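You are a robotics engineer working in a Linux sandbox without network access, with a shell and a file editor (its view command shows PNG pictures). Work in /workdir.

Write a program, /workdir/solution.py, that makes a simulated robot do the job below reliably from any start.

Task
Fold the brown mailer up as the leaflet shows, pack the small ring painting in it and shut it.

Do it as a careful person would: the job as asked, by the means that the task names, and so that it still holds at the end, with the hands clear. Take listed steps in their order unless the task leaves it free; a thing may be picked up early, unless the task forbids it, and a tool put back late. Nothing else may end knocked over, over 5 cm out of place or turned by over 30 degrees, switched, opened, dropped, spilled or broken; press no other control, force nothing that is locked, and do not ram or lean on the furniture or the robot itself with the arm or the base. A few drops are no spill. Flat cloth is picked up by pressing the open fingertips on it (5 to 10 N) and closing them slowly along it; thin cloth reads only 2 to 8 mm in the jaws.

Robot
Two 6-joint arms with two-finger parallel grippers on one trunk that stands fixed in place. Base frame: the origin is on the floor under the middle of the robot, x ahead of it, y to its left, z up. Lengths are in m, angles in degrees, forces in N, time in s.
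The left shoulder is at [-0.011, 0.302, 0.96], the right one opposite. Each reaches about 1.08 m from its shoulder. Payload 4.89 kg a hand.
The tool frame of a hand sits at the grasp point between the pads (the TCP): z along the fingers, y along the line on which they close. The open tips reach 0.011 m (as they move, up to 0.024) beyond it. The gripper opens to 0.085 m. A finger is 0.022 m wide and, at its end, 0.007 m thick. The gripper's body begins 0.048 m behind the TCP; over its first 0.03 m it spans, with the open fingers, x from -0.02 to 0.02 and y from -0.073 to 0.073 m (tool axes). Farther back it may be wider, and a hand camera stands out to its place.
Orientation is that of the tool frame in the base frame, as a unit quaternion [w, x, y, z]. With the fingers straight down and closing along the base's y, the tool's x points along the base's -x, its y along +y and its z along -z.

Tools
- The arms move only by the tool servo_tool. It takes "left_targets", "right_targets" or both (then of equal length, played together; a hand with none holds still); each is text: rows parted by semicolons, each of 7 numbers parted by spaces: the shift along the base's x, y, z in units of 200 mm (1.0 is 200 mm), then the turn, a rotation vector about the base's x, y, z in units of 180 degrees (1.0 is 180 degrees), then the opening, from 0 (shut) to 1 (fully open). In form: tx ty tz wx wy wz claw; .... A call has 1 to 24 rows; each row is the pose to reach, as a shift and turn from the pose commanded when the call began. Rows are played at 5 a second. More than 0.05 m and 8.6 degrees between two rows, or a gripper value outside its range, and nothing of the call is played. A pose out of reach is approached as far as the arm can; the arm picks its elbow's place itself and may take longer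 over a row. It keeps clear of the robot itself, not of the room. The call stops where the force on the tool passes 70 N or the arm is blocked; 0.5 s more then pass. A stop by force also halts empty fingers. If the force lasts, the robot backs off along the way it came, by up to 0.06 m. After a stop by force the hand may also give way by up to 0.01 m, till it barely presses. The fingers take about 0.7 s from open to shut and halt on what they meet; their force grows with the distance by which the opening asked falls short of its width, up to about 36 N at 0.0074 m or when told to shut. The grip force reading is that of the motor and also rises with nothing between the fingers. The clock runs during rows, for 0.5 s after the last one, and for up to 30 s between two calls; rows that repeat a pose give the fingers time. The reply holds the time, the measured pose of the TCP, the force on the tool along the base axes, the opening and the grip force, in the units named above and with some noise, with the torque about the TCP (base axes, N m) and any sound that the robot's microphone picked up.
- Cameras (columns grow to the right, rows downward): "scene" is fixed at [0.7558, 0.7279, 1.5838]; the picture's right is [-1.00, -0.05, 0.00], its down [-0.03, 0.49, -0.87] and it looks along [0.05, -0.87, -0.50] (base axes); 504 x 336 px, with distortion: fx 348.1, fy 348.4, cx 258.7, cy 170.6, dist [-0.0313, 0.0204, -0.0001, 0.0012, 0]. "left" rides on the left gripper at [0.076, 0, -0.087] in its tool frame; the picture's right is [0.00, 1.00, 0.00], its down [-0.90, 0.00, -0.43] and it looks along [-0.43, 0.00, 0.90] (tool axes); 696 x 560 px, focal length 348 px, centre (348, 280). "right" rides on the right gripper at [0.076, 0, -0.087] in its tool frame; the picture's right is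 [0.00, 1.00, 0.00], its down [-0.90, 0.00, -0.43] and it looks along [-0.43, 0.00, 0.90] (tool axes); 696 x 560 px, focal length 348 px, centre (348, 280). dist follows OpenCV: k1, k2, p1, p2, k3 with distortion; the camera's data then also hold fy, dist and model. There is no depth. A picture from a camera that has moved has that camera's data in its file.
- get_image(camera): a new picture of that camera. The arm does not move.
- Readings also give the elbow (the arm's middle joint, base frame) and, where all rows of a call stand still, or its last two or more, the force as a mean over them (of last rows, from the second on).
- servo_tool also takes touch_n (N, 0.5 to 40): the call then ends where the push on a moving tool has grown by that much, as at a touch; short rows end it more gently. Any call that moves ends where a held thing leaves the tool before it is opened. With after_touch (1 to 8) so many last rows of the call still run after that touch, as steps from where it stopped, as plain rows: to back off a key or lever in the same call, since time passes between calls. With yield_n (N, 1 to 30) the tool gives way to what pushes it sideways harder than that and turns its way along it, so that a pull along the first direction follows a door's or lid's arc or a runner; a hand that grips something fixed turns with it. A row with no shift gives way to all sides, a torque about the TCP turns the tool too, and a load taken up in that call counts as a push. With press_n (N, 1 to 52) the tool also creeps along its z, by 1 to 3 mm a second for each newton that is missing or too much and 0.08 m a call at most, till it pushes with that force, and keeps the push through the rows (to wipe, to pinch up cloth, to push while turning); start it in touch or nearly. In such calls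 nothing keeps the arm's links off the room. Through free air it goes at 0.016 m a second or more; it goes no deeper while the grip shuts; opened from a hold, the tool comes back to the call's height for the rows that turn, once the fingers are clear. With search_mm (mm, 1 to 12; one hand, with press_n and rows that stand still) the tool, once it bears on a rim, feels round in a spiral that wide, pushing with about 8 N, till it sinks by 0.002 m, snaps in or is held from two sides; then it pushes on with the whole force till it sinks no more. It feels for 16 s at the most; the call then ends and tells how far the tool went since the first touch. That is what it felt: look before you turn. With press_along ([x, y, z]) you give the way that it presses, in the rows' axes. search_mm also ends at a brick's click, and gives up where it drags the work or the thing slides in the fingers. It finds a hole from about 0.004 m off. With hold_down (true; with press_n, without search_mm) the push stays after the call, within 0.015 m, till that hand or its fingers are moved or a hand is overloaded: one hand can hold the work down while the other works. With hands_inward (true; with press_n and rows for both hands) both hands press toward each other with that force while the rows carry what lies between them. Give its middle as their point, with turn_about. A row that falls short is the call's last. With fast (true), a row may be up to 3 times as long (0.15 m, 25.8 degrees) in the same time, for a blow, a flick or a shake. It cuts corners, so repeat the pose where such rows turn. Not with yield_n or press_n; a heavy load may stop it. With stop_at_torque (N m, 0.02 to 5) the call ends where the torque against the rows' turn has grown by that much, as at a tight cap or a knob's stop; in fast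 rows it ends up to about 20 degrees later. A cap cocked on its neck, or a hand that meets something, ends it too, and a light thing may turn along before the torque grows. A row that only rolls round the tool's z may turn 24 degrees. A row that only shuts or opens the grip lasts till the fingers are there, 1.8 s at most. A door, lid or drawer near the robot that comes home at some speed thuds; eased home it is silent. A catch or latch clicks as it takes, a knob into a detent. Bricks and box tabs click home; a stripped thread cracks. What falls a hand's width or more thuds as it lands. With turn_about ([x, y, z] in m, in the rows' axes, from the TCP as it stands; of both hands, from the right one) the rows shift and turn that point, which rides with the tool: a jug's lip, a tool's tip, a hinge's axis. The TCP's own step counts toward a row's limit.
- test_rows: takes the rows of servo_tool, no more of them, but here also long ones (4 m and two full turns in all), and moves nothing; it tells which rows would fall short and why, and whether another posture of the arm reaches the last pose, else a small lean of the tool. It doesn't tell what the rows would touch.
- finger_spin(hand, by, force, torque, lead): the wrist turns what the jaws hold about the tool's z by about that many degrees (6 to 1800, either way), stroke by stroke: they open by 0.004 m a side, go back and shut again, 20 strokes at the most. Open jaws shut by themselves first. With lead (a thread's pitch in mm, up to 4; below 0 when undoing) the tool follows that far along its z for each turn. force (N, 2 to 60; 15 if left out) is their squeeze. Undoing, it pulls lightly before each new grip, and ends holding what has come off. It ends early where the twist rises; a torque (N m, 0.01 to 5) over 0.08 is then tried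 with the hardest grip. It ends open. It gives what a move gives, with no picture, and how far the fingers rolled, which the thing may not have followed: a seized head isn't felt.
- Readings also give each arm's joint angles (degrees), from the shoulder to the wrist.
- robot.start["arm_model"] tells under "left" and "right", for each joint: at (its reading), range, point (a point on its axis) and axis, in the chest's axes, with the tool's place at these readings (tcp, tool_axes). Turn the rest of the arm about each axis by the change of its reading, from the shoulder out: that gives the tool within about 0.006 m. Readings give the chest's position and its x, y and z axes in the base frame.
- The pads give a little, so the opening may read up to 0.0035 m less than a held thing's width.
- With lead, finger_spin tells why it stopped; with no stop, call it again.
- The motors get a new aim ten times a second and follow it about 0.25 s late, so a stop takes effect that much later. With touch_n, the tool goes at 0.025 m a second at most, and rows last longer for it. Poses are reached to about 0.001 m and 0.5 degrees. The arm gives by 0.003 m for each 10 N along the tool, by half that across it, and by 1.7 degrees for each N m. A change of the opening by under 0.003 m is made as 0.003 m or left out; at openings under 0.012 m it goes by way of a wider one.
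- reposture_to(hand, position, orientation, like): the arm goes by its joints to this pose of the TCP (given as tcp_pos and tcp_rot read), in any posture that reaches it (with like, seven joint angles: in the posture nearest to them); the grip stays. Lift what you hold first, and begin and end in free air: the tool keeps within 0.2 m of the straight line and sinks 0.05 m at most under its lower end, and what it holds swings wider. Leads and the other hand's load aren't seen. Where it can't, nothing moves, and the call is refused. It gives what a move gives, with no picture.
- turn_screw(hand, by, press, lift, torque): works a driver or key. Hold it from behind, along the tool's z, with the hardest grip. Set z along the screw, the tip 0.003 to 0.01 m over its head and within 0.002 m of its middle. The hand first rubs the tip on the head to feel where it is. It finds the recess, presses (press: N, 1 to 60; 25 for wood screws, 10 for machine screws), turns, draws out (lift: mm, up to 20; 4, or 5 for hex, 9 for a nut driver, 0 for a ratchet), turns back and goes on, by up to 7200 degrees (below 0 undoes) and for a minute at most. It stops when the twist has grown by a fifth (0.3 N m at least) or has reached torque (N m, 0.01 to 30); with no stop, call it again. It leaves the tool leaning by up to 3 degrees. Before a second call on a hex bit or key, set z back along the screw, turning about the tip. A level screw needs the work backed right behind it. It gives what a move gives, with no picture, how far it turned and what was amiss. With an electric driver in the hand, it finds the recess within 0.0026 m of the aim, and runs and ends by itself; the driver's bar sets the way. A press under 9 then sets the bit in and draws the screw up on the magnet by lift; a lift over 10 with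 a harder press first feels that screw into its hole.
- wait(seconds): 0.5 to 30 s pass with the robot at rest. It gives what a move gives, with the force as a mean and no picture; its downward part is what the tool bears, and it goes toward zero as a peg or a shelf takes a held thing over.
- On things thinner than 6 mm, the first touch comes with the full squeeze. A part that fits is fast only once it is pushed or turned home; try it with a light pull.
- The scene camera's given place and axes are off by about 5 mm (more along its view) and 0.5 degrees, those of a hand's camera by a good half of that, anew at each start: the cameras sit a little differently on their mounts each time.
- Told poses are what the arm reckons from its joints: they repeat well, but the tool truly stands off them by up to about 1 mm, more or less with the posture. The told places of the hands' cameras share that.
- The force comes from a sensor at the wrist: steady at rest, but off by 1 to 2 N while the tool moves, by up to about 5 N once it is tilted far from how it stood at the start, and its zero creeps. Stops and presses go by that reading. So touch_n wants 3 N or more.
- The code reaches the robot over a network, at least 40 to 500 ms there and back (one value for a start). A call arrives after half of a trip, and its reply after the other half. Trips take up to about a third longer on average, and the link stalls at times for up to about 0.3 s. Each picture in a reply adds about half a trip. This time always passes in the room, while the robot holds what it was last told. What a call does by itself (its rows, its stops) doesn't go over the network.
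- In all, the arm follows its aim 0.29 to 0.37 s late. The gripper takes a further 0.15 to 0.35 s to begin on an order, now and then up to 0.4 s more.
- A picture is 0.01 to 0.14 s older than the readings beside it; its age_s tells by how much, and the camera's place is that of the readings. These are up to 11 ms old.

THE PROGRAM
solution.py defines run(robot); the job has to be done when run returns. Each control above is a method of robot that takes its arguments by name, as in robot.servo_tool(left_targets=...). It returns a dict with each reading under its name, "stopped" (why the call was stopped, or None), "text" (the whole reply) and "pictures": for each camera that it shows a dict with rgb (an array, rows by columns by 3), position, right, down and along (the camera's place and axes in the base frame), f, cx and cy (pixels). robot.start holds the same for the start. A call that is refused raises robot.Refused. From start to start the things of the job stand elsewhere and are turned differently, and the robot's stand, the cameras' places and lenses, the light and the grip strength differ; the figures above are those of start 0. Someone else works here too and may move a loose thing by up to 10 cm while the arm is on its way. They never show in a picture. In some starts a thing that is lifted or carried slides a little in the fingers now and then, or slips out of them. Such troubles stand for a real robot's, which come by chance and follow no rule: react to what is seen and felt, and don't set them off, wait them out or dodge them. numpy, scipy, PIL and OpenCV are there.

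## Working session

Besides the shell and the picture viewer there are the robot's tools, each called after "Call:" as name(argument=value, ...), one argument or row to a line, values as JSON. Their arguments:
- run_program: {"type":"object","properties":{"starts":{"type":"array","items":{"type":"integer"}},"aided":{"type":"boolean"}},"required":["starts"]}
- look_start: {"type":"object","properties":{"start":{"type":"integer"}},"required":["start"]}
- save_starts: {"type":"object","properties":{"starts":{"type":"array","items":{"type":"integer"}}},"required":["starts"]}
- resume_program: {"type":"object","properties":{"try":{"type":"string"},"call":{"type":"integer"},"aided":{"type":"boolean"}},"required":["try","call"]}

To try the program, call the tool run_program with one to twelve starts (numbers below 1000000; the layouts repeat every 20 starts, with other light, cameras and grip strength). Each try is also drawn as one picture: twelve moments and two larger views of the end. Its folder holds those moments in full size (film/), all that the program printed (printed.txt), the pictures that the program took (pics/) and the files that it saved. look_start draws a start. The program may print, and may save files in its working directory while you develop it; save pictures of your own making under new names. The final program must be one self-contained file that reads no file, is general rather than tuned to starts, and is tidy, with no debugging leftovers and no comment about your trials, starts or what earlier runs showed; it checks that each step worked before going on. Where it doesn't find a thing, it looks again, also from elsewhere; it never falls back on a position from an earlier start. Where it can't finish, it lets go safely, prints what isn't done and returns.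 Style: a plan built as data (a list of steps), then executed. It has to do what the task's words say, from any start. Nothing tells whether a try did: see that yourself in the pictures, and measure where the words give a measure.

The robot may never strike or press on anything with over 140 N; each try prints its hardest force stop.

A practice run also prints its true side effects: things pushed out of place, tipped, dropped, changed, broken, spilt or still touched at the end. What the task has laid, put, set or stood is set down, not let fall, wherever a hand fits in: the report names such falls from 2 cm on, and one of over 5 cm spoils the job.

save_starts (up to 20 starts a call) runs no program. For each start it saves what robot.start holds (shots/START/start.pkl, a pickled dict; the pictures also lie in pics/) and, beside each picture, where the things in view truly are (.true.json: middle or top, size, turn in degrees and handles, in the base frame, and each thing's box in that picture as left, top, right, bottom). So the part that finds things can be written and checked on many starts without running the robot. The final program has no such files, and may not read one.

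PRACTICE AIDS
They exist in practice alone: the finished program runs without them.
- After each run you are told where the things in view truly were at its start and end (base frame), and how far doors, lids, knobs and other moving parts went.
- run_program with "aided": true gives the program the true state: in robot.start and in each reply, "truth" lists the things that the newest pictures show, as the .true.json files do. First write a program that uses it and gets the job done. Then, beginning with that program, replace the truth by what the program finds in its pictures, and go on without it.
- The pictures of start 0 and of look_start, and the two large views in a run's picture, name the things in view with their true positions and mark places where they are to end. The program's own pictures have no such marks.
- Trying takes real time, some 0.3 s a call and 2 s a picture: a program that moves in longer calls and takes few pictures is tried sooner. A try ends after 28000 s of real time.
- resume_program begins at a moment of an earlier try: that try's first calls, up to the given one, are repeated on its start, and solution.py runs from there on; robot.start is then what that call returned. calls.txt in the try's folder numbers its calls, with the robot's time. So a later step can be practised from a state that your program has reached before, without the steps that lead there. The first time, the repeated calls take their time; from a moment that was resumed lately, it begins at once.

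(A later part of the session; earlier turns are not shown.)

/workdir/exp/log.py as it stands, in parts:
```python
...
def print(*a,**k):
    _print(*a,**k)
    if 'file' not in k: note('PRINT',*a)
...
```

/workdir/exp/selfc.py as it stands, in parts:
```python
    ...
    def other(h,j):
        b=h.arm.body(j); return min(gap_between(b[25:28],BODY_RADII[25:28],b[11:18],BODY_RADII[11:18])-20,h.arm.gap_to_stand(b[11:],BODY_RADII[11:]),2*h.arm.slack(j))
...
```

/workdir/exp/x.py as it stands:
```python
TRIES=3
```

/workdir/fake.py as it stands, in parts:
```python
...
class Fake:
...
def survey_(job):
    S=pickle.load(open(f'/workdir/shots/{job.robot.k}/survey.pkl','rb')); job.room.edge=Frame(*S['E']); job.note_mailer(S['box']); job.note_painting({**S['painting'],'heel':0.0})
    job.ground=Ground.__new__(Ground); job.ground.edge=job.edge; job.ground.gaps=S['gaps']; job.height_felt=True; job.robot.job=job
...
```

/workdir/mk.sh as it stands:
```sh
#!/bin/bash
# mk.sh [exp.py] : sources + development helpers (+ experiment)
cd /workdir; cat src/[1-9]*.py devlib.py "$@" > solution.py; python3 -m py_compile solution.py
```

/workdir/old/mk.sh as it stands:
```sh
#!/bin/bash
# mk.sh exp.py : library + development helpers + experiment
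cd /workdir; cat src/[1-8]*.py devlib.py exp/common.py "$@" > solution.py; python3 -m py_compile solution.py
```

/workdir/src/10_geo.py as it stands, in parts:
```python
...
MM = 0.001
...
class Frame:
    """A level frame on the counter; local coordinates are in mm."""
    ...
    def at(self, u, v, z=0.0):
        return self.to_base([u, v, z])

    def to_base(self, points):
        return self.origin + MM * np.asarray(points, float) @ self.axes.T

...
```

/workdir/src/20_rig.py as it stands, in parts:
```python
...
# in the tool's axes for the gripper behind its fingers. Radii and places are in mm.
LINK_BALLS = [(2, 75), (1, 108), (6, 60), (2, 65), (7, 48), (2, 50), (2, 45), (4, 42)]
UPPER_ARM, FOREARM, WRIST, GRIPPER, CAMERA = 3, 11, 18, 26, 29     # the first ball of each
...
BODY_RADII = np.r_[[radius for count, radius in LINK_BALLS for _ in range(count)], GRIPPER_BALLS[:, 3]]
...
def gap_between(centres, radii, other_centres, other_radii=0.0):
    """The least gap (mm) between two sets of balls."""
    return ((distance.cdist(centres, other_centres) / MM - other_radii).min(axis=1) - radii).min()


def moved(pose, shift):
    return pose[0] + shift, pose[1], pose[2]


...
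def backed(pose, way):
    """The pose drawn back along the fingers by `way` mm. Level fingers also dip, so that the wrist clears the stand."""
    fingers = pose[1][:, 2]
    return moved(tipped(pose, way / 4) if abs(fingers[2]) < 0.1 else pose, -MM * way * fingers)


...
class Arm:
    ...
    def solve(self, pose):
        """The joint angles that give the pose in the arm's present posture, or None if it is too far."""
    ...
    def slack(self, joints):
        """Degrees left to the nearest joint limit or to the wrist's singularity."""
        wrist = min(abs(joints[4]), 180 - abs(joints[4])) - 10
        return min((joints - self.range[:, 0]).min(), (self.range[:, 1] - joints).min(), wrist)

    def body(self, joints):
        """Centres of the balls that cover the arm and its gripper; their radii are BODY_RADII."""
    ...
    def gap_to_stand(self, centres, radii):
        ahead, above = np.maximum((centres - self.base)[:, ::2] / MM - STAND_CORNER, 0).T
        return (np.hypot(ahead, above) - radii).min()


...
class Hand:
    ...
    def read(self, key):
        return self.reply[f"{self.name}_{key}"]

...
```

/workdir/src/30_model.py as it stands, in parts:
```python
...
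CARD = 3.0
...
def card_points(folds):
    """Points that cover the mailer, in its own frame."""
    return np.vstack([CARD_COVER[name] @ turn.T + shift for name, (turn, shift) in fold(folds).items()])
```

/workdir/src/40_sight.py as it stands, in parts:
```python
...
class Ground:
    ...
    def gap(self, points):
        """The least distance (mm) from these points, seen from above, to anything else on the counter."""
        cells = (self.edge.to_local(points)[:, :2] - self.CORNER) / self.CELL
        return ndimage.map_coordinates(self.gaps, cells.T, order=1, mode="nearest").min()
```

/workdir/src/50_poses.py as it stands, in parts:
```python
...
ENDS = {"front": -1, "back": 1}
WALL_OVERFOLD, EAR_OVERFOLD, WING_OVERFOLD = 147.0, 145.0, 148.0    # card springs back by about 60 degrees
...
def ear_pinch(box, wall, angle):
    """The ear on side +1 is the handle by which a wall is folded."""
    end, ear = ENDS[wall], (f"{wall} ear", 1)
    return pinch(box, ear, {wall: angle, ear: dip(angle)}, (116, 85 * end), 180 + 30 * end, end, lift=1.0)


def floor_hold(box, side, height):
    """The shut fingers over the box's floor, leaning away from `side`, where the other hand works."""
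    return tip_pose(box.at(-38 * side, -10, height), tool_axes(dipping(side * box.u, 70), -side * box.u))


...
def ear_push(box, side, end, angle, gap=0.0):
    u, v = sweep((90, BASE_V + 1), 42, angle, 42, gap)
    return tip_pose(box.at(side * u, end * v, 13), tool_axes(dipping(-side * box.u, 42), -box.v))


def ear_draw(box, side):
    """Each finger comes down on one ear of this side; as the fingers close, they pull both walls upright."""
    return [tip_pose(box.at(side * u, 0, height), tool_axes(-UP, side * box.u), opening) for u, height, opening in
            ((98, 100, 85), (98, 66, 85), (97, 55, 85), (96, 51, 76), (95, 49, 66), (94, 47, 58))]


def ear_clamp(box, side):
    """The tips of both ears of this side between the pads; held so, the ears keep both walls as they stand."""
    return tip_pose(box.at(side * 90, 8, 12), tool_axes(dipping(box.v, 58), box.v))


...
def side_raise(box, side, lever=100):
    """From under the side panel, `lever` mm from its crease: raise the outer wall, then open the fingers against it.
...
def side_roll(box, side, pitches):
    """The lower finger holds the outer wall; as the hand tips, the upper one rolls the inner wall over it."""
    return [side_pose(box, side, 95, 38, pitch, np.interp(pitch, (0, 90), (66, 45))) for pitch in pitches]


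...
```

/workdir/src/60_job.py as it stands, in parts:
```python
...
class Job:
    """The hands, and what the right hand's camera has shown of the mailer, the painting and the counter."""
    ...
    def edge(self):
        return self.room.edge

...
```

```bash
cd /workdir && sed -i 's/(1, 108), (6, 60)/(1, 108), (6, 66)/' src/20_rig.py && cat fake.py && cat fa.sh && (time WHY=1 ./py fake.py 9) 2>&1 | tail -40 | cut -c1-220
```

```text
from lib import *
import sys
class Fake:
    "kinematics only"
    class Refused(Exception): pass
    def __init__(s,k):
        s.start=startdata(k); s.t=0; s.state=dict(s.start); s.calls=0; s.pics=0; s.least={}
        s.arms={n:Arm(s.start['arm_model'][n],np.array(s.start['chest position'])) for n in ('left','right')}
        s.j={n:np.array(s.start[n+'_joint angles'])[s.arms[n].used] for n in s.arms}; s.bad=[]; s.job=None; s.gap=999; s.slack=999; s.cg=999
    def servo_tool(s,**kw):
        r={k:v for k,v in s.state.items() if k.startswith(('left_','right_','chest'))}; r['stopped']=None; s.calls+=1
        for n,a in s.arms.items():
            if n+'_targets' not in kw: continue
            p0,R0,_,_=a.forward(s.j[n]); rows=[[float(x) for x in t.split()] for t in kw[n+'_targets'].split(';')]
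            assert len(rows)<=24
            if kw.get('touch_n',9)<9: rows[-1]=[x*0.5 for x in rows[-1][:6]]+rows[-1][6:]; r['stopped']='touch'
            o='left' if n=='right' else 'right'; ob=s.arms[o].body(s.j[o])
            for x in rows:
                j=a.solve((p0+0.2*np.array(x[:3]),from_rotvec(np.pi*np.array(x[3:6]))@R0))
                if j is None or np.abs(j-s.j[n]).max()>60 or a.slack(j)<-3: r[n+' hand out of reach']='row 1 fake %s'%(None if j is None else j.round()); break
                s.j[n]=j; b=a.body(j); s.sg=min(s.sg,a.gap_to_stand(b[11:],BODY_RADII[11:])); s.ride(n,a,j,b,x[6]); s.og=min(s.og,gap_between(b[25:],BODY_RADII[25:],b[11:18],BODY_RADII[11:18])); s.og2=min(s.og2,gap_between(b[25:28],BODY_RADII[25:28],b[11:18],BODY_RADII[11:18])); s.slack=min(s.slack,a.slack(j)); s.gap=min(s.gap,(distance.cdist(b,ob)/MM-BODY_RADII[:,None]-BODY_RADII).min()); s.cg=min(s.cg,s.job.room.gap_to_counter(b[3:],BODY_RADII[3:])); s.tg=min(s.tg,s.job.room.gap_to_things(b[3:-7],BODY_RADII[3:-7]))
            s.t+=0.2*len(rows)+0.9
            p,R,_,_=a.forward(s.j[n]); q=Rotation.from_matrix(R).as_quat(); w=rows[-1][6]*0.085
            r[n+'_tcp_pos']=p; r[n+'_tcp_rot']=q[[3,0,1,2]]; r[n+'_gripper_width']=max(w,s.thick); r[n+'_joint angles']=np.insert(s.j[n],2,0); r[n+'_ft_force']=[0,0,17]
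        r['heard']='click'; r['t']=s.t; s.state=r; return r
    thick=0.003; held=None; rg=999
    def ride(s,n,a,j,b,w):
        import sys
        f=sys._getframe(2); names=[]
        while f: names.append(f.f_code.co_name); f=f.f_back
        if 'stroke' not in names or w>0.01 or 'travel' in names or 'go_home' in names: s.held=None; return
        p,R,_,_=a.forward(j)
        if s.held is None: s.held=(s.job.room.things['mailer']-p)@R
        s.rg=min(s.rg,(distance.cdist(b[3:-7],p+s.held@R.T).min(axis=1)/MM-BODY_RADII[3:-7]).min())
G=globals()
def survey_(job):
    S=pickle.load(open(f'/workdir/shots/{job.robot.k}/survey.pkl','rb')); job.room.edge=Frame(*S['E']); job.note_mailer(S['box']); job.note_painting({**S['painting'],'heel':0.0})
    job.ground=Ground.__new__(Ground); job.ground.edge=job.edge; job.ground.gaps=S['gaps']; job.height_felt=True; job.robot.job=job
def pic_(job,*a): job.robot.pics+=1
Job.look_for_painting=lambda job: [job.view_of(painting_pose(job.painting)[0],a,380) for a in (-90,0)]
Job.picture=pic_
def rec_(job,view,hoped):
    f={**job.folds,**hoped}
    if ('front ear',1) in f and not any(k[0]=='inner' for k in f): f.update(front=72,back=64)
    job.note_mailer(state_of(job.box,f)); return True
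Job.recognise=rec_
Job.confirm=pic_
_th=take_hold
def take_hold_(job,hand,pose,o,s,thing='mailer'):
    job.robot.thick=0.003 if thing=='mailer' else 0.017; job.robot.who=hand.name[0]; _th(job,hand,pose,o,s,thing)
_st=stroke
def stroke_(job,goal,p):
    a=job.box; job.robot.track=[]; _st(job,goal,p); b=job.box; f=lambda x:'(%d,%d,%d)'%(*job.edge.to_local(x.origin)[:2],wrap(x.yaw-job.edge.yaw))
    job.robot.notes.append(job.robot.who+f(b)+'g%d'%job.ground.gap(job.room.things['mailer']))
import lib
_pp=best_pick
def pp_(job,*a):
    x=_pp(job,*a); job.robot.pick='%s%d/%d room %.0f'%(x[0].name[0],x[1],x[2][2],x.room); return x
lib.best_pick=pp_
_tr=Hand.travel
def travel_(h,goal,*a,**k):
    try: _tr(h,goal,*a,**k)
    except Trouble:
        if os.environ.get('WHY'): explain(h,[h.pose,goal]); explain(h.other,[h.other.pose])
        raise
Hand.travel=travel_
lib.take_hold=take_hold_; lib.stroke=stroke_
def fake(k,upto=99,quiet=False):
    r=Fake(k); r.k=k; r.notes=[]; job=Job(r); survey_(job); t=time.time(); out=[]
    for i,step in enumerate(PLAN[1:upto],1):
        r.gap=r.slack=r.cg=r.tg=r.sg=r.og=r.og2=999; r.thick=0.003
        try:
            if step.station: bring(job,step.station(job))
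            r.tg=999
            step.action(job,*step.arguments); job.look(step.folds)
        except Trouble as e:
            out.append('FAIL %d %s: %s'%(i,step.name,e)); break
        if r.gap<25 or r.slack<3 or r.cg<4: out.append('%d:arms %.0f slack %.0f counter %.0f'%(i,r.gap,r.slack,r.cg))
        if r.tg<(10 if i!=8 else 99): out.append('%d:THING %.0f'%(i,r.tg))
        if r.og<10 or r.og2<36: out.append('%d:OWN %.0f/%.0f'%(i,r.og,r.og2))
        if r.sg<16: out.append('%d:STAND %.0f'%(i,r.sg))
        if r.rg<17: out.append('%d:RIDE %.0f'%(i,r.rg))
        r.rg=999
        if step.action is stand_painting: r.notes.append('P%s'%r.pick)
        if step.action is lay_painting: job.note_painting(state_of(job.box,dict(lean=0,heel=0)))
        if step.action is shut_lid: job.view_of(job.box.at(0, 0, WALL), job.box.yaw - job.edge.yaw + 135, 380, (42, 54)); out.append('cam %s'%job.box.to_local(job.right.pose[0]+job.right.pose[1]@CAMERA_PLACE).round())
    print(k,'t=%.0f calls %d pics %d cpu %.0f'%(r.t,r.calls,r.pics,time.time()-t),' '.join(r.notes),'|','; '.join(out),flush=True)
    return job
if __name__=='__main__':
    for k in map(int,sys.argv[1:]): fake(k)
./fakeall.sh | sed 's/; 12:arms [12][0-9] slack [0-9]* counter [0-9]*//; s/; cam.*//; s/7:THING -\?[0-9]*; //; s/; 9:THING \(9\|10\)//; s/8:THING [2-9][0-9]//; s/g[0-9][0-9][0-9]//g; s/room 9//'
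9 t=638 calls 283 pics 52 cpu 24 l(416,11,-20)g130 l(409,33,-60)g60 l(422,63,-93)g39 l(427,69,-100)g38 r(427,69,-134)g131 r(447,69,-141)g105 r(467,49,-155)g73 r(427,69,80)g160 r(427,69,-100)g225 r(487,140,0)g121 Pl40/68 

real	0m25.146s
user	0m25.150s
sys	0m0.088s
```

```bash
cd /workdir && sed -i 's/b\[25:\],BODY_RADII\[25:\]/b[26:],BODY_RADII[26:]/; s/b\[25:28\],BODY_RADII\[25:28\]/b[26:29],BODY_RADII[26:29]/' fake.py && WHY=1 ./py fake.py 9 2>&1 | tail -40; cat > s9g.py <<'E'
exec(open('fake.py').read().split("if __name__")[0])
k=int(sys.argv[1]); r=Fake(k); r.k=k; r.notes=[]; job=Job(r); survey_(job)
def parts(h,p,other):
    j=h.arm.solve(p)
    if j is None: return [-99]*4
    b=h.arm.body(j); o=h.other.arm.body(h.other.arm.solve(other)) if other is not None and h.other.arm.solve(other) is not None else h.other.foot
    return [gap_between(b,BODY_RADII,o,BODY_RADII[:len(o)]),h.arm.gap_to_stand(b[11:],BODY_RADII[11:]),gap_between(b[26:29],BODY_RADII[26:29],b[11:18],BODY_RADII[11:18]),h.arm.slack(j)]
def f(h,ps,o): return '%3d/%3d/%3d/%2d'%tuple(np.minimum(np.min([parts(h,p,o) for p in ps],axis=0),99))
for turn in (-90,-100,-110,-120):
  for u in range(347,470,30):
    place=Frame(job.edge.at(u,70),job.edge.yaw+turn); out=[f(job.left,[backed(ear_pinch(place, wall, angle), way) for wall in ENDS for angle, way in ((0, 70), (0, 0), (70, 0), (WALL_OVERFOLD, 0), (86, 60))],None)]
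    for near in (1,-1):
        box=Frame(place.origin,place.yaw+90-90*near); hold=floor_hold(box,near,CARD); ow=MM*near*box.u
        out+=[f(job.left,[moved(ear_push(box,near,e,a,g),w*ow) for e in(1,-1) for a,g,w in((0,16,60),(0,16,0),(90,0,0),(145,0,125))],hold)]
        if near<0: hold=ear_clamp(box,1)
        out+=[f(job.left,side_raise(box,near)[::2]+side_roll(box,near,(45,90))+ear_draw(box,near)[::5],hold)]
    print(turn,u,' | '.join(out),'crowd %.0f'%job.ground.gap(place.to_base(card_points({}))))
E
./py s9g.py 9
```

```text
9 t=638 calls 283 pics 52 cpu 28 l(416,11,-20)g130 l(409,33,-60)g60 l(422,63,-93)g39 l(427,69,-100)g38 r(427,69,-134)g131 r(447,69,-141)g105 r(467,49,-155)g73 r(427,69,80)g160 r(427,69,-100)g225 r(487,140,0)g121 Pl40/68 room 9 r(637,50,30)g28 | 2:OWN -12/46; 3:OWN -30/40; 6:STAND 3; 7:STAND 3; cam [-220.  127.  335.]
-90 347  99/ 44/ 44/-10 |  10/ 99/ 99/16 |  31/  5/ 68/ 4 |  27/ 99/ 99/16 |  42/  6/ 66/ 5 crowd 111
-90 377  88/ 54/ 43/-6 |  11/ 99/ 99/20 |  29/  6/ 64/ 7 |  28/ 99/ 99/20 |  42/  7/ 62/ 9 crowd 87
-90 407  81/ 58/ 39/-1 |   9/ 99/ 99/23 |  27/  7/ 61/10 |  20/ 99/ 99/23 |  42/  8/ 59/12 crowd 57
-90 437  76/ 59/ 36/ 2 |   0/ 99/ 99/27 |  25/  9/ 57/13 |   6/ 99/ 99/27 |  42/  9/ 55/15 crowd 27
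-90 467  72/ 59/ 33/ 2 | -17/ 99/ 99/31 |  23/ 10/ 53/16 | -10/ 99/ 99/31 |  42/ 10/ 51/18 crowd -3
-100 347  99/ 54/ 38/ 4 |  88/ 99/ 99/11 |  41/  2/ 89/-1 |  99/ 99/ 99/11 |  42/  2/ 89/ 0 crowd 115
-100 377  89/ 59/ 38/ 4 |  84/ 99/ 99/14 |  39/  2/ 91/ 1 |  99/ 99/ 99/14 |  42/  3/ 89/ 3 crowd 86
-100 407  72/ 71/ 39/ 3 |  76/ 99/ 99/18 |  36/  3/ 89/ 5 |  88/ 99/ 99/18 |  42/  3/ 87/ 6 crowd 57
-100 437  58/ 78/ 39/ 2 |  64/ 99/ 99/21 |  34/  3/ 86/ 8 |  76/ 99/ 99/21 |  42/  4/ 83/ 9 crowd 30
-100 467  47/ 82/ 41/ 2 |  53/ 99/ 99/25 |  32/  4/ 81/11 |  63/ 99/ 99/25 |  42/  4/ 78/13 crowd 9
-110 347  99/ 47/ 41/ 3 |  99/ 99/ 99/10 |  44/  1/ 99/-6 |  99/ 99/ 99/10 |  42/  1/ 99/-7 crowd 133
-110 377  99/ 49/ 40/ 7 |  99/ 99/ 99/12 |  44/  2/ 99/-8 |  99/ 99/ 99/12 |  42/  1/ 99/-5 crowd 107
-110 407  99/ 51/ 39/11 |  99/ 99/ 99/15 |  44/  2/ 99/-1 |  99/ 99/ 99/15 |  42/  1/ 99/ 1 crowd 84
-110 437  85/ 54/ 38/ 9 |  99/ 99/ 99/18 |  44/  2/ 99/ 3 |  99/ 99/ 99/18 |  42/  2/ 99/ 4 crowd 65
-110 467  64/ 57/ 38/ 8 |  99/ 99/ 99/21 |  42/  3/ 99/ 6 |  99/ 99/ 99/21 |  42/  2/ 99/ 7 crowd 36
-120 347  99/ 39/ 60/ 2 |  99/ 99/ 99/11 |  44/  6/ 99/-8 |  99/ 99/ 99/11 |  42/  5/ 99/-8 crowd 137
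-120 377  99/ 40/ 56/ 2 |  99/ 99/ 99/14 |  44/ 13/ 99/-5 |  99/ 99/ 99/14 |  42/ 11/ 99/-5 crowd 130
-120 407  99/ 40/ 53/ 3 |  99/ 99/ 99/16 |  44/ 16/ 99/-8 |  99/ 99/ 99/16 |  42/ 12/ 99/-10 crowd 102
-120 437  99/ 41/ 50/ 6 |  99/ 99/ 99/18 |  44/ 17/ 99/-5 |  99/ 99/ 99/18 |  42/ 13/ 99/-4 crowd 75
-120 467  99/ 42/ 48/ 9 |  99/ 99/ 99/21 |  44/ 18/ 99/ 0 |  99/ 99/ 99/21 |  42/ 14/ 99/ 1 crowd 49
```

```bash
cd /workdir && bash fa.sh 2>&1 | cut -c1-250; ./mk.sh exp/log.py exp/x.py
```

```text
0 t=586 cpu 19 l(-51,70,-90)g93 r(-51,69,90)g67 r(-51,69,-90) r(8,99,0) Pr60/62  r(98,69,60) | 
1 t=604 cpu 36 l(10,63,-83)g62 l(5,69,-90)g66 r(5,69,90)g23 r(5,69,-90) r(65,140,0) Pr30/50  r(95,70,60) | 
2 t=600 cpu 24 l(1,50,-70) l(6,70,-90) r(6,70,90) r(6,70,-90) r(66,140,0) Pr40/50  r(96,70,60) | 
3 t=600 cpu 24 l(34,49,-69) l(20,70,-90) r(20,70,90)g97 r(20,70,-90) r(0,140,-30) Pl40/50  r(90,70,60) | 7:THING 10
4 t=627 cpu 27 l(46,15,19) l(3,37,-55) l(5,70,-90) r(5,70,90) r(5,70,-90) r(65,140,-30) Pr30/56  r(95,70,60) | 
5 t=602 cpu 24 l(42,49,-69)g92 l(22,70,-90) r(22,70,90)g59 r(22,70,-90) r(82,139,0) Pr30/50  r(82,70,60) | 
6 t=607 cpu 24 l(-7,19,-29)g68 l(-2,69,-90)g26 r(-2,69,90) r(-2,69,-90) r(57,140,-30) Pr30/50  r(87,70,60) | 2:OWN -10/34; 
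7 t=599 cpu 31 l(2,56,-76) l(10,70,-90) r(10,70,90)g87 r(10,70,-90) r(70,139,0) Pr40/50  r(100,69,60) | 2:OWN 4/53; 7:THING 10
8 t=586 cpu 17 l(-62,70,-90)g87 r(-62,70,90)g75 r(-62,70,-90) r(37,139,-30) Pl60/50  r(97,70,60) | 7:THING 8
9 t=638 cpu 18 l(416,11,-20) l(409,33,-60)g60 l(422,63,-93)g39 l(427,69,-100)g38 r(427,69,-134) r(447,69,-141) r(467,49,-155)g73 r(427,69,80) r(427,69,-100) r(487,140,0) Pl40/68  r(637,50,30)g28 | 2:OWN -12/46; 3:OWN -30/40; 6:STAND 3; 7:STAND 3
10 t=595 cpu 22 l(8,70,-90) r(8,69,90) r(8,69,-90) r(108,140,-30) Pr40/56  r(168,69,75) | 
11 t=602 cpu 22 l(13,70,-90) r(13,70,90) r(13,70,-90) r(-6,99,-30) Pl50/50  r(83,69,60) | 7:THING 9
12 t=600 cpu 24 l(36,37,-56)g44 l(11,70,-90)g62 r(11,69,90)g20 r(11,69,-90) r(71,139,0) Pr40/56  r(101,69,60) | 7:THING 9
13 t=606 cpu 13 l(-67,70,-90)g94 r(-67,70,90) r(-67,70,-90) r(-7,139,-30) Pl70/85 room 6 r(82,69,60) | 8:OWN 29/35
14 t=597 cpu 28 l(18,50,-69)g78 l(14,69,-90) r(14,69,90)g62 r(14,69,-90) r(74,140,0) Pr40/50  r(104,69,60) | 7:THING 10
15 t=588 cpu 24 l(8,70,-90)g90 r(8,69,90)g55 r(8,69,-90) r(68,140,0) Pr20/56  r(98,70,60) | 
16 t=616 cpu 24 l(13,49,-69) l(4,70,-90) r(4,70,90) r(4,70,-90) r(24,99,-30) Pl50/56  r(84,70,60) | 7:THING 10
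17 t=589 cpu 23 l(-52,69,-90) r(-52,69,90) r(-52,69,-90) r(47,140,-30) Pr40/50  r(77,70,60) | 2:OWN -26/43; 
18 t=590 cpu 26 l(15,70,-90)g86 r(15,69,90)g43 r(15,69,-90) r(75,139,-30) Pr30/50  r(105,69,60) | 
19 t=612 cpu 33 l(40,16,-22)g64 l(12,63,-83)g94 l(13,70,-90) r(13,70,90)g61 r(13,70,-90) r(73,140,0) Pr40/50  r(103,69,60) | 2:OWN 7/58; 7:THING 10
```

Call:
run_program(
  starts=[129,128],
  aided=true,
)

```text
start 129: the program ran to its end; ended at 877 s after 353 calls; force stops 0; side effects: none; picture: runs/117_start129/film.png
truly, at the start (base frame, m): brown mailer middle [0.745, -0.001, 0.913], turned -56.0 degrees; small ring painting middle [0.812, 0.344, 0.967], turned -177.0 degrees; brown mailer inside top [0.748, 0.001, 0.914], turned -56.0 degrees; brown mailer front wall middle [0.672, -0.05, 0.913], turned to -0.0 degrees (shut 90.0, open 0.0); brown mailer left front ear middle [0.608, 0.048, 0.913], turned to -0.0 degrees (shut 90.0, open 0.0); brown mailer right front ear middle [0.738, -0.147, 0.913], turned to -0.0 degrees (shut 90.0, open 0.0); brown mailer left outer wall middle [0.678, 0.098, 0.913], turned to -0.0 degrees (shut 90.0, open 0.0); brown mailer right outer wall middle [0.812, -0.101, 0.913], turned to -0.0 degrees (shut 90.0, open 0.0); brown mailer left wall top middle [0.662, 0.123, 0.913], turned to -0.0 degrees (shut 90.0, open 0.0); brown mailer right wall top middle [0.828, -0.126, 0.913], turned to -0.0 degrees (shut 90.0, open 0.0); brown mailer left inner wall middle [0.646, 0.148, 0.913], turned to 0.0 degrees (shut 90.0, open 0.0); brown mailer right inner wall middle [0.845, -0.15, 0.913], turned to 0.0 degrees (shut 90.0, open 0.0); brown mailer back wall middle [0.818, 0.048, 0.913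], turned to -0.1 degrees (shut 90.0, open 0.0); brown mailer left back ear middle [0.752, 0.144, 0.913], turned to -0.0 degrees (shut 90.0, open 0.0); brown mailer right back ear middle [0.882, -0.051, 0.913], turned to -0.0 degrees (shut 90.0, open 0.0)
truly, at the end (base frame, m): brown mailer middle [0.627, -0.211, 0.912], turned -59.0 degrees; small ring painting middle [0.638, -0.204, 0.922], turned 120.0 degrees; brown mailer inside top [0.63, -0.209, 0.914], turned -59.0 degrees; brown mailer left wall top middle [0.581, -0.133, 0.965], turned to 92.7 degrees (shut 90.0, open 0.0); brown mailer left front ear middle [0.551, -0.151, 0.938], turned to 89.5 degrees (shut 90.0, open 0.0); brown mailer left outer wall middle [0.58, -0.13, 0.939], turned to 89.5 degrees (shut 90.0, open 0.0); brown mailer left lid wing middle [0.585, -0.14, 0.944], turned to 88.8 degrees (shut 90.0, open 0.0); brown mailer left inner wall middle [0.583, -0.137, 0.939], turned to 86.5 degrees (shut 90.0, open 0.0); brown mailer left back ear middle [0.61, -0.116, 0.937], turned to 89.5 degrees (shut 90.0, open 0.0); brown mailer front wall middle [0.574, -0.242, 0.939], turned to 89.1 degrees (shut 90.0, open 0.0); brown mailer tuck flap middle [0.576, -0.241, 0.938], turned to 88.7 degrees (shut 90.0, open 0.0); brown mailer lid middle [0.627, -0.211, 0.963], turned to 90.8 degrees (shut 90.0, open 0.0); brown mailer back wall middle [0.679, -0.18, 0.939], turned to 91.4 degrees (shut 90.0, open 0.0); brown mailer right lid wing middle [0.668, -0.282, 0.944], turned to 88.8 degrees (shut 90.0, open 0.0); brown mailer right wall top middle [0.673, -0.289, 0.965], turned to 94.2 degrees (shut 90.0, open 0.0); brown mailer right front ear middle [0.643, -0.306, 0.938], turned to 89.5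 degrees (shut 90.0, open 0.0)
truly, parts that move: brown mailer front wall turns from 90 (shut) to 0 (open) degrees: -0 at the start, -0 to 142 on the way, 89.1 at the end; brown mailer left front ear turns from 90 (shut) to 0 (open) degrees: -0 at the start, -12 to 140.7 on the way, 89.5 at the end; brown mailer right front ear turns from 90 (shut) to 0 (open) degrees: -0 at the start, -10.9 to 142.6 on the way, 89.5 at the end; brown mailer left outer wall turns from 90 (shut) to 0 (open) degrees: -0 at the start, -2 to 90.5 on the way, 89.5 at the end; brown mailer right outer wall turns from 90 (shut) to 0 (open) degrees: -0 at the start, -5.6 to 90.5 on the way, 89.5 at the end; brown mailer left wall top turns from 90 (shut) to 0 (open) degrees: -0 at the start, -0 to 99.4 on the way, 92.7 at the end; brown mailer right wall top turns from 90 (shut) to 0 (open) degrees: -0 at the start, -1.4 to 99.6 on the way, 94.2 at the end; brown mailer left inner wall turns from 90 (shut) to 0 (open) degrees: 0 at the start, 0 to 109.6 on the way, 86.5 at the end
roll the first side wall over and lock it: the left hand was stopped (out of reach)
The mailer is folded, packed and shut.

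start 128: the program ran to its end; ended at 710 s after 317 calls; force stops 0; side effects: none; picture: runs/117_start128/film.png
truly, at the start (base frame, m): brown mailer middle [0.823, -0.197, 0.913], turned 117.0 degrees; small ring painting middle [1.005, -0.012, 0.967], turned -161.0 degrees; brown mailer inside top [0.819, -0.199, 0.914], turned 117.0 degrees; brown mailer tuck flap middle [0.593, -0.312, 0.912], turned to 0.0 degrees (shut 90.0, open 0.0); brown mailer right inner wall middle [0.743, -0.037, 0.913], turned to 0.0 degrees (shut 90.0, open 0.0); brown mailer right lid wing middle [0.62, -0.186, 0.913], turned to 0.0 degrees (shut 90.0, open 0.0); brown mailer lid middle [0.667, -0.275, 0.913], turned to 0.0 degrees (shut 90.0, open 0.0); brown mailer right wall top middle [0.756, -0.063, 0.913], turned to -0.0 degrees (shut 90.0, open 0.0); brown mailer left lid wing middle [0.711, -0.367, 0.913], turned to 0.0 degrees (shut 90.0, open 0.0); brown mailer right back ear middle [0.693, -0.131, 0.913], turned to -0.0 degrees (shut 90.0, open 0.0); brown mailer right outer wall middle [0.769, -0.09, 0.913], turned to -0.0 degrees (shut 90.0, open 0.0); brown mailer back wall middle [0.744, -0.237, 0.913], turned to -0.1 degrees (shut 90.0, open 0.0)
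truly, at the end (base frame, m): brown mailer middle [0.621, -0.288, 0.912], turned -74.0 degrees; small ring painting middle [0.629, -0.286, 0.922], turned -75.0 degrees; brown mailer left wall top middle [0.597, -0.201, 0.965], turned to 92.0 degrees (shut 90.0, open 0.0); brown mailer left outer wall middle [0.596, -0.198, 0.939], turned to 89.5 degrees (shut 90.0, open 0.0); brown mailer left inner wall middle [0.598, -0.204, 0.939], turned to 87.2 degrees (shut 90.0, open 0.0); brown mailer left lid wing middle [0.598, -0.209, 0.944], turned to 88.8 degrees (shut 90.0, open 0.0); brown mailer front wall middle [0.561, -0.304, 0.939], turned to 89.1 degrees (shut 90.0, open 0.0); brown mailer lid middle [0.621, -0.288, 0.963], turned to 90.8 degrees (shut 90.0, open 0.0); brown mailer back wall middle [0.68, -0.271, 0.939], turned to 91.4 degrees (shut 90.0, open 0.0); brown mailer right lid wing middle [0.642, -0.367, 0.944], turned to 88.8 degrees (shut 90.0, open 0.0); brown mailer right wall top middle [0.645, -0.375, 0.965], turned to 92.0 degrees (shut 90.0, open 0.0); brown mailer right inner wall middle [0.644, -0.371, 0.939], turned to 87.2 degrees (shut 90.0, open 0.0); brown mailer right outer wall middle [0.646, -0.378, 0.939], turned to 89.5 degrees (shut 90.0, open 0.0); brown mailer right back ear middle [0.678, -0.365, 0.937], turned to 89.5 degrees (shut 90.0, open 0.0); side cupboard drawer middle [0.706, -0.407, 0.753], slid to 0.0 (shut 0.0, open 0.4)
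truly, parts that move: brown mailer tuck flap turns from 90 (shut) to 0 (open) degrees: 0 at the start, -0.4 to 123 on the way, 88.7 at the end; brown mailer right inner wall turns from 90 (shut) to 0 (open) degrees: 0 at the start, -0.6 to 108.9 on the way, 87.2 at the end; brown mailer right lid wing turns from 90 (shut) to 0 (open) degrees: 0 at the start, 0 to 142.6 on the way, 88.8 at the end; brown mailer lid turns from 90 (shut) to 0 (open) degrees: 0 at the start, -11.3 to 90.9 on the way, 90.8 at the end; brown mailer right wall top turns from 90 (shut) to 0 (open) degrees: -0 at the start, -0.9 to 99.5 on the way, 92 at the end; brown mailer left lid wing turns from 90 (shut) to 0 (open) degrees: 0 at the start, -1 to 144.5 on the way, 88.8 at the end; brown mailer right back ear turns from 90 (shut) to 0 (open) degrees: -0 at the start, -9.2 to 141.7 on the way, 89.5 at the end; brown mailer right outer wall turns from 90 (shut) to 0 (open) degrees: -0 at the start, -3.1 to 90.4 on the way, 89.5 at the end
The mailer is folded, packed and shut.
```

```bash
cd /workdir && grep -H "out of reach" runs/115_*/log.txt runs/117_*/log.txt | grep -v 115_start108 | sed 's/hand out of reach, approached as far as the a\?//; s/runs.//; s/.log.txt//' | cut -c1-220; awk '/^STEP 6/,/^STEP 8/' runs/117_start129/log.txt | cut -c1-170
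```

```text
115_start111:  215 t516 l stand_painting/travel/send [ 49.9 -55.6 146.1] w16.7 [-3.  -0.1 -4.6] left :row 7 (row 7: the arm would meet the other arm; short by 0.023 m and 0.0 degrees) 
117_start129:  160 t403 l roll_side/travel/send [-230.3   -8.   -14.7] w0.0 [-0.5  5.7  0.3] left :row 20 (row 20: the arm would meet the robot's body; short by 0.006 m and 0.0 degrees) 
117_start129:  161 t404 l roll_side/travel/send [-230.3   -8.   -14.8] w0.0 [-0.5  5.7  0.2] left :row 1 (row 1: the arm would meet the robot's body; short by 0.005 m and 0.0 degrees) 
117_start129:  162 t406 l roll_side/move/send [-227.2   -7.4  -15.9] w0.0 [-0.2  5.6 -0.1] left :row 1 (row 1: the arm would meet the robot's body; short by 0.034 m and 0.0 degrees) 
117_start129:  163 t408 l roll_side/move/send [-229.9   -7.4  -15.3] w47.5 [-0.4  5.6 -0.1] left :row 1 (row 1: the arm would meet the robot's body; short by 0.038 m and 5.0 degrees) 
117_start129:PRINT roll the first side wall over and lock it: the left hand was stopped (out of reach)
117_start129:  182 t455 l roll_side/travel/send [-230.2   -8.1  -16.1] w0.0 [-0.4  5.4 -0.4] left :row 20 (row 20: the arm would meet the robot's body; short by 0.004 m and 0.0 degrees) 
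117_start129:  183 t456 l roll_side/travel/send [-230.    -8.1  -16.2] w0.0 [-0.5  5.3 -0.3] left :row 1 (row 1: the arm would meet the robot's body; short by 0.004 m and 0.0 degrees) 
STEP 6 roll the first side wall over and lock it calls 146
  147 t371 r hold_walls/travel/send [ 90.3 -33.4  78.2] w46.0 [ 1.8 -0.9  1.1]  
  148 t376 l hold_walls/travel/send [-97.6   1.   99. ] w85.2 [-0.4 -0.8 -0.5]  
  149 t377 r close_in/travel/send [ 90.4 -33.3  78. ] w46.0 [ 2.1 -1.4  0.9]  
 pic 28 confirm 
  AGREE 94%
  151 t382 r approach/touch/send [90.2  6.8 14.4] w46.0 [ 2.  -0.4  1.2]  
  152 t385 l approach/touch/send [-97.7   0.9  65.6] w85.2 [ 0.5 -0.3 -0.5]  
  153 t386 l hold_walls/move/send [-96.6   0.1  56.3] w85.9 [-0.6 -0.3  3.7]  
  154 t389 l hold_walls/move/send [-95.9   0.1  53.1] w76.4 [-2.4  0.1  6.2]  
  155 t391 l hold_walls/move/send [-94.8   0.3  51.7] w67.2 [-1.7 -0.7  6. ]  
  156 t392 l hold_walls/move/send [-94.3  -0.7  50.7] w58.0 [-2.8 -2.1  8.4]  
  157 t395 r shut_on/grip/send [90.3  8.  12.6] w3.2 [ 1.5 -1.3  2.4]  
  158 t397 l hold_walls/move/send [-93.9   0.2 106.7] w57.1 [-0.3 -0.2 -1.1] stopped in row 2 (left hand): 
  159 t398 l hold_walls/move/send [-93.9   0.1 106.8] w57.1 [ 0.1 -0.7 -1. ]  
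  160 t403 l roll_side/travel/send [-230.3   -8.   -14.7] w0.0 [-0.5  5.7  0.3] left hand out of reach, approached as far as the a:row 20 (row 20: the arm would meet the 
  161 t404 l roll_side/travel/send [-230.3   -8.   -14.8] w0.0 [-0.5  5.7  0.2] left hand out of reach, approached as far as the a:row 1 (row 1: the arm would meet the ro
  162 t406 l roll_side/move/send [-227.2   -7.4  -15.9] w0.0 [-0.2  5.6 -0.1] left hand out of reach, approached as far as the a:row 1 (row 1: the arm would meet the robo
  163 t408 l roll_side/move/send [-229.9   -7.4  -15.3] w47.5 [-0.4  5.6 -0.1] left hand out of reach, approached as far as the a:row 1 (row 1: the arm would meet the rob
PRINT roll the first side wall over and lock it: the left hand was stopped (out of reach)
  164 t410 l withdraw/grip/send [-234.2   -7.4  -14.2] w67.6 [-0.4  5.5 -0.1]  
  165 t411 l withdraw/send [-311.5   -7.4    5.4] w67.6 [ 0.4  5.7 -0.2]  
  166 t413 r withdraw/grip/send [90.8  8.  12.9] w22.8 [ 1.5 -0.9  0.9]  
  167 t415 r withdraw/send [ 90.9 -34.6  81. ] w22.8 [ 2.  -1.1  0.5]  
  168 t419 r view_of/travel/send [-55.8  17.3 356.8] w85.2 [ 0.8 -0.8 -0.3]  
 pic 29 look 
  SEE 80% err [ 1.4  0.2 -1.6] y-0.3 moved [2. 0.] y0 outer- 2/0 top- 2/1 inner- 9/0 fe- 92/82 be- 88/82 front 83/83 back 80/80 fe+ 79/83 be+ 77/82
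  170 t425 r hold_walls/travel/send [ 89.9 -32.8  78.3] w46.4 [ 1.1 -0.6  0.8]  
  171 t430 l hold_walls/travel/send [-98.4  -0.4  99.8] w85.2 [-0.5 -0.4 -0.5]  
  172 t431 r close_in/travel/send [ 90.5 -32.9  78. ] w46.4 [ 2.2 -1.1  0.2]  
  173 t435 r approach/touch/send [90.4  6.8 14.4] w46.4 [ 1.9 -1.   0.7]  
  174 t438 l approach/touch/send [-97.9  -0.2  66.3] w85.2 [0.2 0.2 0.2]  
  175 t439 l hold_walls/move/send [-96.3  -0.   55.5] w85.2 [-0.7 -0.4  0.5]  
  176 t441 l hold_walls/move/send [-95.7  -0.1  53.6] w76.8 [-1.4 -0.5  4.5]  
  177 t443 l hold_walls/move/send [-94.8   0.1  51.6] w64.8 [-0.9  0.   5.9]  
  178 t444 l hold_walls/move/send [-94.   -0.8  50.5] w58.8 [-2.4 -0.   7.1]  
  179 t447 r shut_on/grip/send [89.9  8.  12.6] w3.2 [ 1.1 -1.1  0.9]  
  180 t448 l hold_walls/move/send [-94.   -0.4 106.5] w57.6 [-0.5 -0.5 -1.1] stopped in row 2 (left hand): 
  181 t450 l hold_walls/move/send [-94.   -0.5 106.2] w57.6 [-0.2 -0.4 -1.3]  
  182 t455 l roll_side/travel/send [-230.2   -8.1  -16.1] w0.0 [-0.4  5.4 -0.4] left hand out of reach, approached as far as the a:row 20 (row 20: the arm would meet the 
  183 t456 l roll_side/travel/send [-230.    -8.1  -16.2] w0.0 [-0.5  5.3 -0.3] left hand out of reach, approached as far as the a:row 1 (row 1: the arm would meet the ro
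  184 t462 l roll_side/move/send [-97.9  -8.1  63.6] w48.8 [-3.7  6.4 -1.7]  
  185 t463 l roll_side/move/send [-99.5  -8.1  70.9] w66.8 [-3.2  6.7 -2.9]  
  186 t467 l roll_side/move/send [-72.2  -8.2  51.9] w51.6 [0.3 2.  2. ]  
  187 t469 l roll_side/move/send [-72.8  -8.   39.7] w46.4 [-0.3  0.1  2. ]  
  188 t471 l lock_side/move/send [-72.1  -8.2  18.2] w46.8 [1.1 0.5 1.7]  
  189 t476 l lock_side/move/send [-90.6  -8.   11.6] w9.2 [4.9 0.8 2.5]  
  190 t478 l lock_side/grip/send [-90.8  -8.   12.5] w30.4 [ 0.4  0.  -0.8]  
  191 t481 l lock_side/move/send [-87.2  -8.1  66.2] w0.0 [-0.6 -0.4 -0.6]  
  192 t482 l lock_side/touch/send [-87.   -8.2  57.9] w0.0 [-0.4 -0.1  0. ] heard:click, click stopped in row 1 (left hand): 
  193 t485 l lock_side/press/send [-85.9  -8.1  56.1] w0.0 [-1.4  1.1 17. ]  
  194 t486 l rise/move/send [-86.3  -8.4  75.1] w0.0 [-0.2 -0.2 -1.2]  
  195 t488 l roll_side/move/send [-231.    -7.1  100.2] w0.0 [ 0.3  0.9 -0.9]  
  196 t490 r let_go/grip/send [90.1  7.7 14.2] w30.0 [ 1.9 -1.2  0.8]  
  197 t491 r let_go/move/send [ 89.6 -40.1  90.3] w30.0 [ 1.8 -1.6  0.9]  
  198 t496 r view_of/travel/send [-55.7  13.8 359.1] w85.2 [ 0.9 -0.4 -0.3]  
 pic 30 look 
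  SEE 85% err [ 2.6  0.3 -1.6] y-0.5 moved [2. 0.] y-0 fe+ 79/83 be+ 77/82
STEP 7 roll the other side wall over and lock it calls 199
  200 t503 r close_in/travel/send [ -4.2 -55.5 103.7] w31.2 [ 0.7  0.1 -0.1]  
  201 t504 r close_in/travel/send [  0.5 -61.6  81.4] w31.2 [ 0.5 -0.8  0. ]  
 pic 31 confirm 
  AGREE 56%
  203 t508 r approach/touch/send [  0.1 -61.6  26.1] w31.2 [ 0.4 -0.1 -0.2]  
  204 t510 r shut_on/grip/send [  0.  -61.6  25.4] w2.9 [ 0.3 -0.2 -0.1]  
  205 t516 r stroke/move/send [-34.3  53.5  25.4] w2.9 [ 0.5 -0.4 -0.3]  
  206 t518 r stroke/move/send [-6.6 60.6 25.4] w2.9 [ 0.3 -0.7  0.4]  
  207 t520 r let_go/grip/send [ -0.5 -61.7  26.1] w30.7 [-0.9  0.8 -0.3]  
  208 t521 r let_go/move/send [  0.  -61.7  81.4] w30.7 [-0.8  0.5 -0.7]  
  209 t524 r view_of/travel/send [ 63.5  27.3 362.4] w85.2 [-1.   0.9 -1.4]  
 pic 32 look 
  SEE 77% err [-0.8 -1.3 -1.6] y-0.0 moved [-3. -2.] y-0 fe+ 79/83 be+ 77/82
  211 t530 r press_floor/travel/send [-29.5  -6.7 167.1] w0.0 [-1.1  0.1 -0.8]  
  212 t532 r press_floor/travel/send [-38.2 -10.3 151.3] w0.0 [-1.1  0.4 -0.2]  
 pic 33 confirm 
  AGREE 93%
  214 t534 r press_floor/move/send [-38.   -9.5  76.4] w0.0 [-0.8  0.6 -0.6]  
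  215 t538 r approach/touch/send [-38.4 -10.   15.9] w0.0 [-0.9  0.5  0.7]  
  216 t539 r press_floor/touch/send [-38.1  -9.9   8. ] w0.0 [-0.8  0.6  1.8] stopped in row 1 (right hand): 
  217 t541 r press_floor/press/send [-38.1  -9.9   7.5] w0.0 [ 1.4  2.  16.1]  
  218 t547 l roll_side/travel/send [228.7  -4.9   5.7] w0.0 [ 0.  -4.7 -0.3]  
  219 t550 l roll_side/travel/send [230.4  -8.6 -17.7] w0.0 [ 0.2 -5.7  0. ]  
  220 t555 l roll_side/move/send [98.8 -8.4 66.3] w48.0 [ 3.  -6.4 -2.3]  
  221 t557 l roll_side/move/send [99.8 -8.1 73.3] w66.5 [ 2.2 -6.7 -2.2]  
  222 t560 l roll_side/move/send [73.4 -8.7 54.1] w51.2 [ 0.2 -1.5  1.8]  
  223 t562 l roll_side/move/send [73.5 -8.2 41. ] w45.1 [-0.8 -0.3  1.5]  
  224 t564 l lock_side/move/send [72.9 -8.4 20.2] w45.1 [ 1.1 -0.2  2.4]  
  225 t569 l lock_side/move/send [90.8 -8.  15.5] w10.0 [-6.3  2.2  6.2]  
  226 t572 l lock_side/grip/send [90.9 -8.1 16.7] w30.4 [-0.7  0.2 -0.8]  
  227 t574 l lock_side/move/send [88.  -8.5 68.6] w0.0 [ 0.5  0.3 -1. ]  
  228 t576 l lock_side/touch/send [87.5 -8.6 58. ] w0.0 [0.1 0.4 0.3] heard:click, click stopped in row 1 (left hand): 
  229 t578 l lock_side/press/send [86.3 -8.7 55.9] w0.0 [-0.6 -1.2 16.7]  
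  230 t580 l rise/move/send [87.9 -8.6 75.1] w0.0 [ 0.4  0.3 -1.4]  
  231 t582 l roll_side/move/send [229.4  -7.2 100.1] w0.0 [-0.2 -1.   0. ]  
  232 t584 r rise/move/send [-38.7 -10.1  12.5] w0.0 [-1.5  0.6 -0.7]  
  233 t586 r leave_floor/move/send [-38.9  -9.6 142.2] w0.0 [-1.5 -0.4 -0.7]  
  234 t591 r view_of/travel/send [ 64.4  23.  342.5] w85.2 [-0.4  0.7 -1. ]  
  235 t594 r view_of/travel/send [ 64.   27.7 361.5] w85.2 [-0.2  0.2 -0.8]  
 pic 34 look 
  SEE 80% err [-3.  -0.7 -1.6] y-0.2 moved [-2. -0.] y-0 
STEP 8 stand the painting in the box calls 236
```

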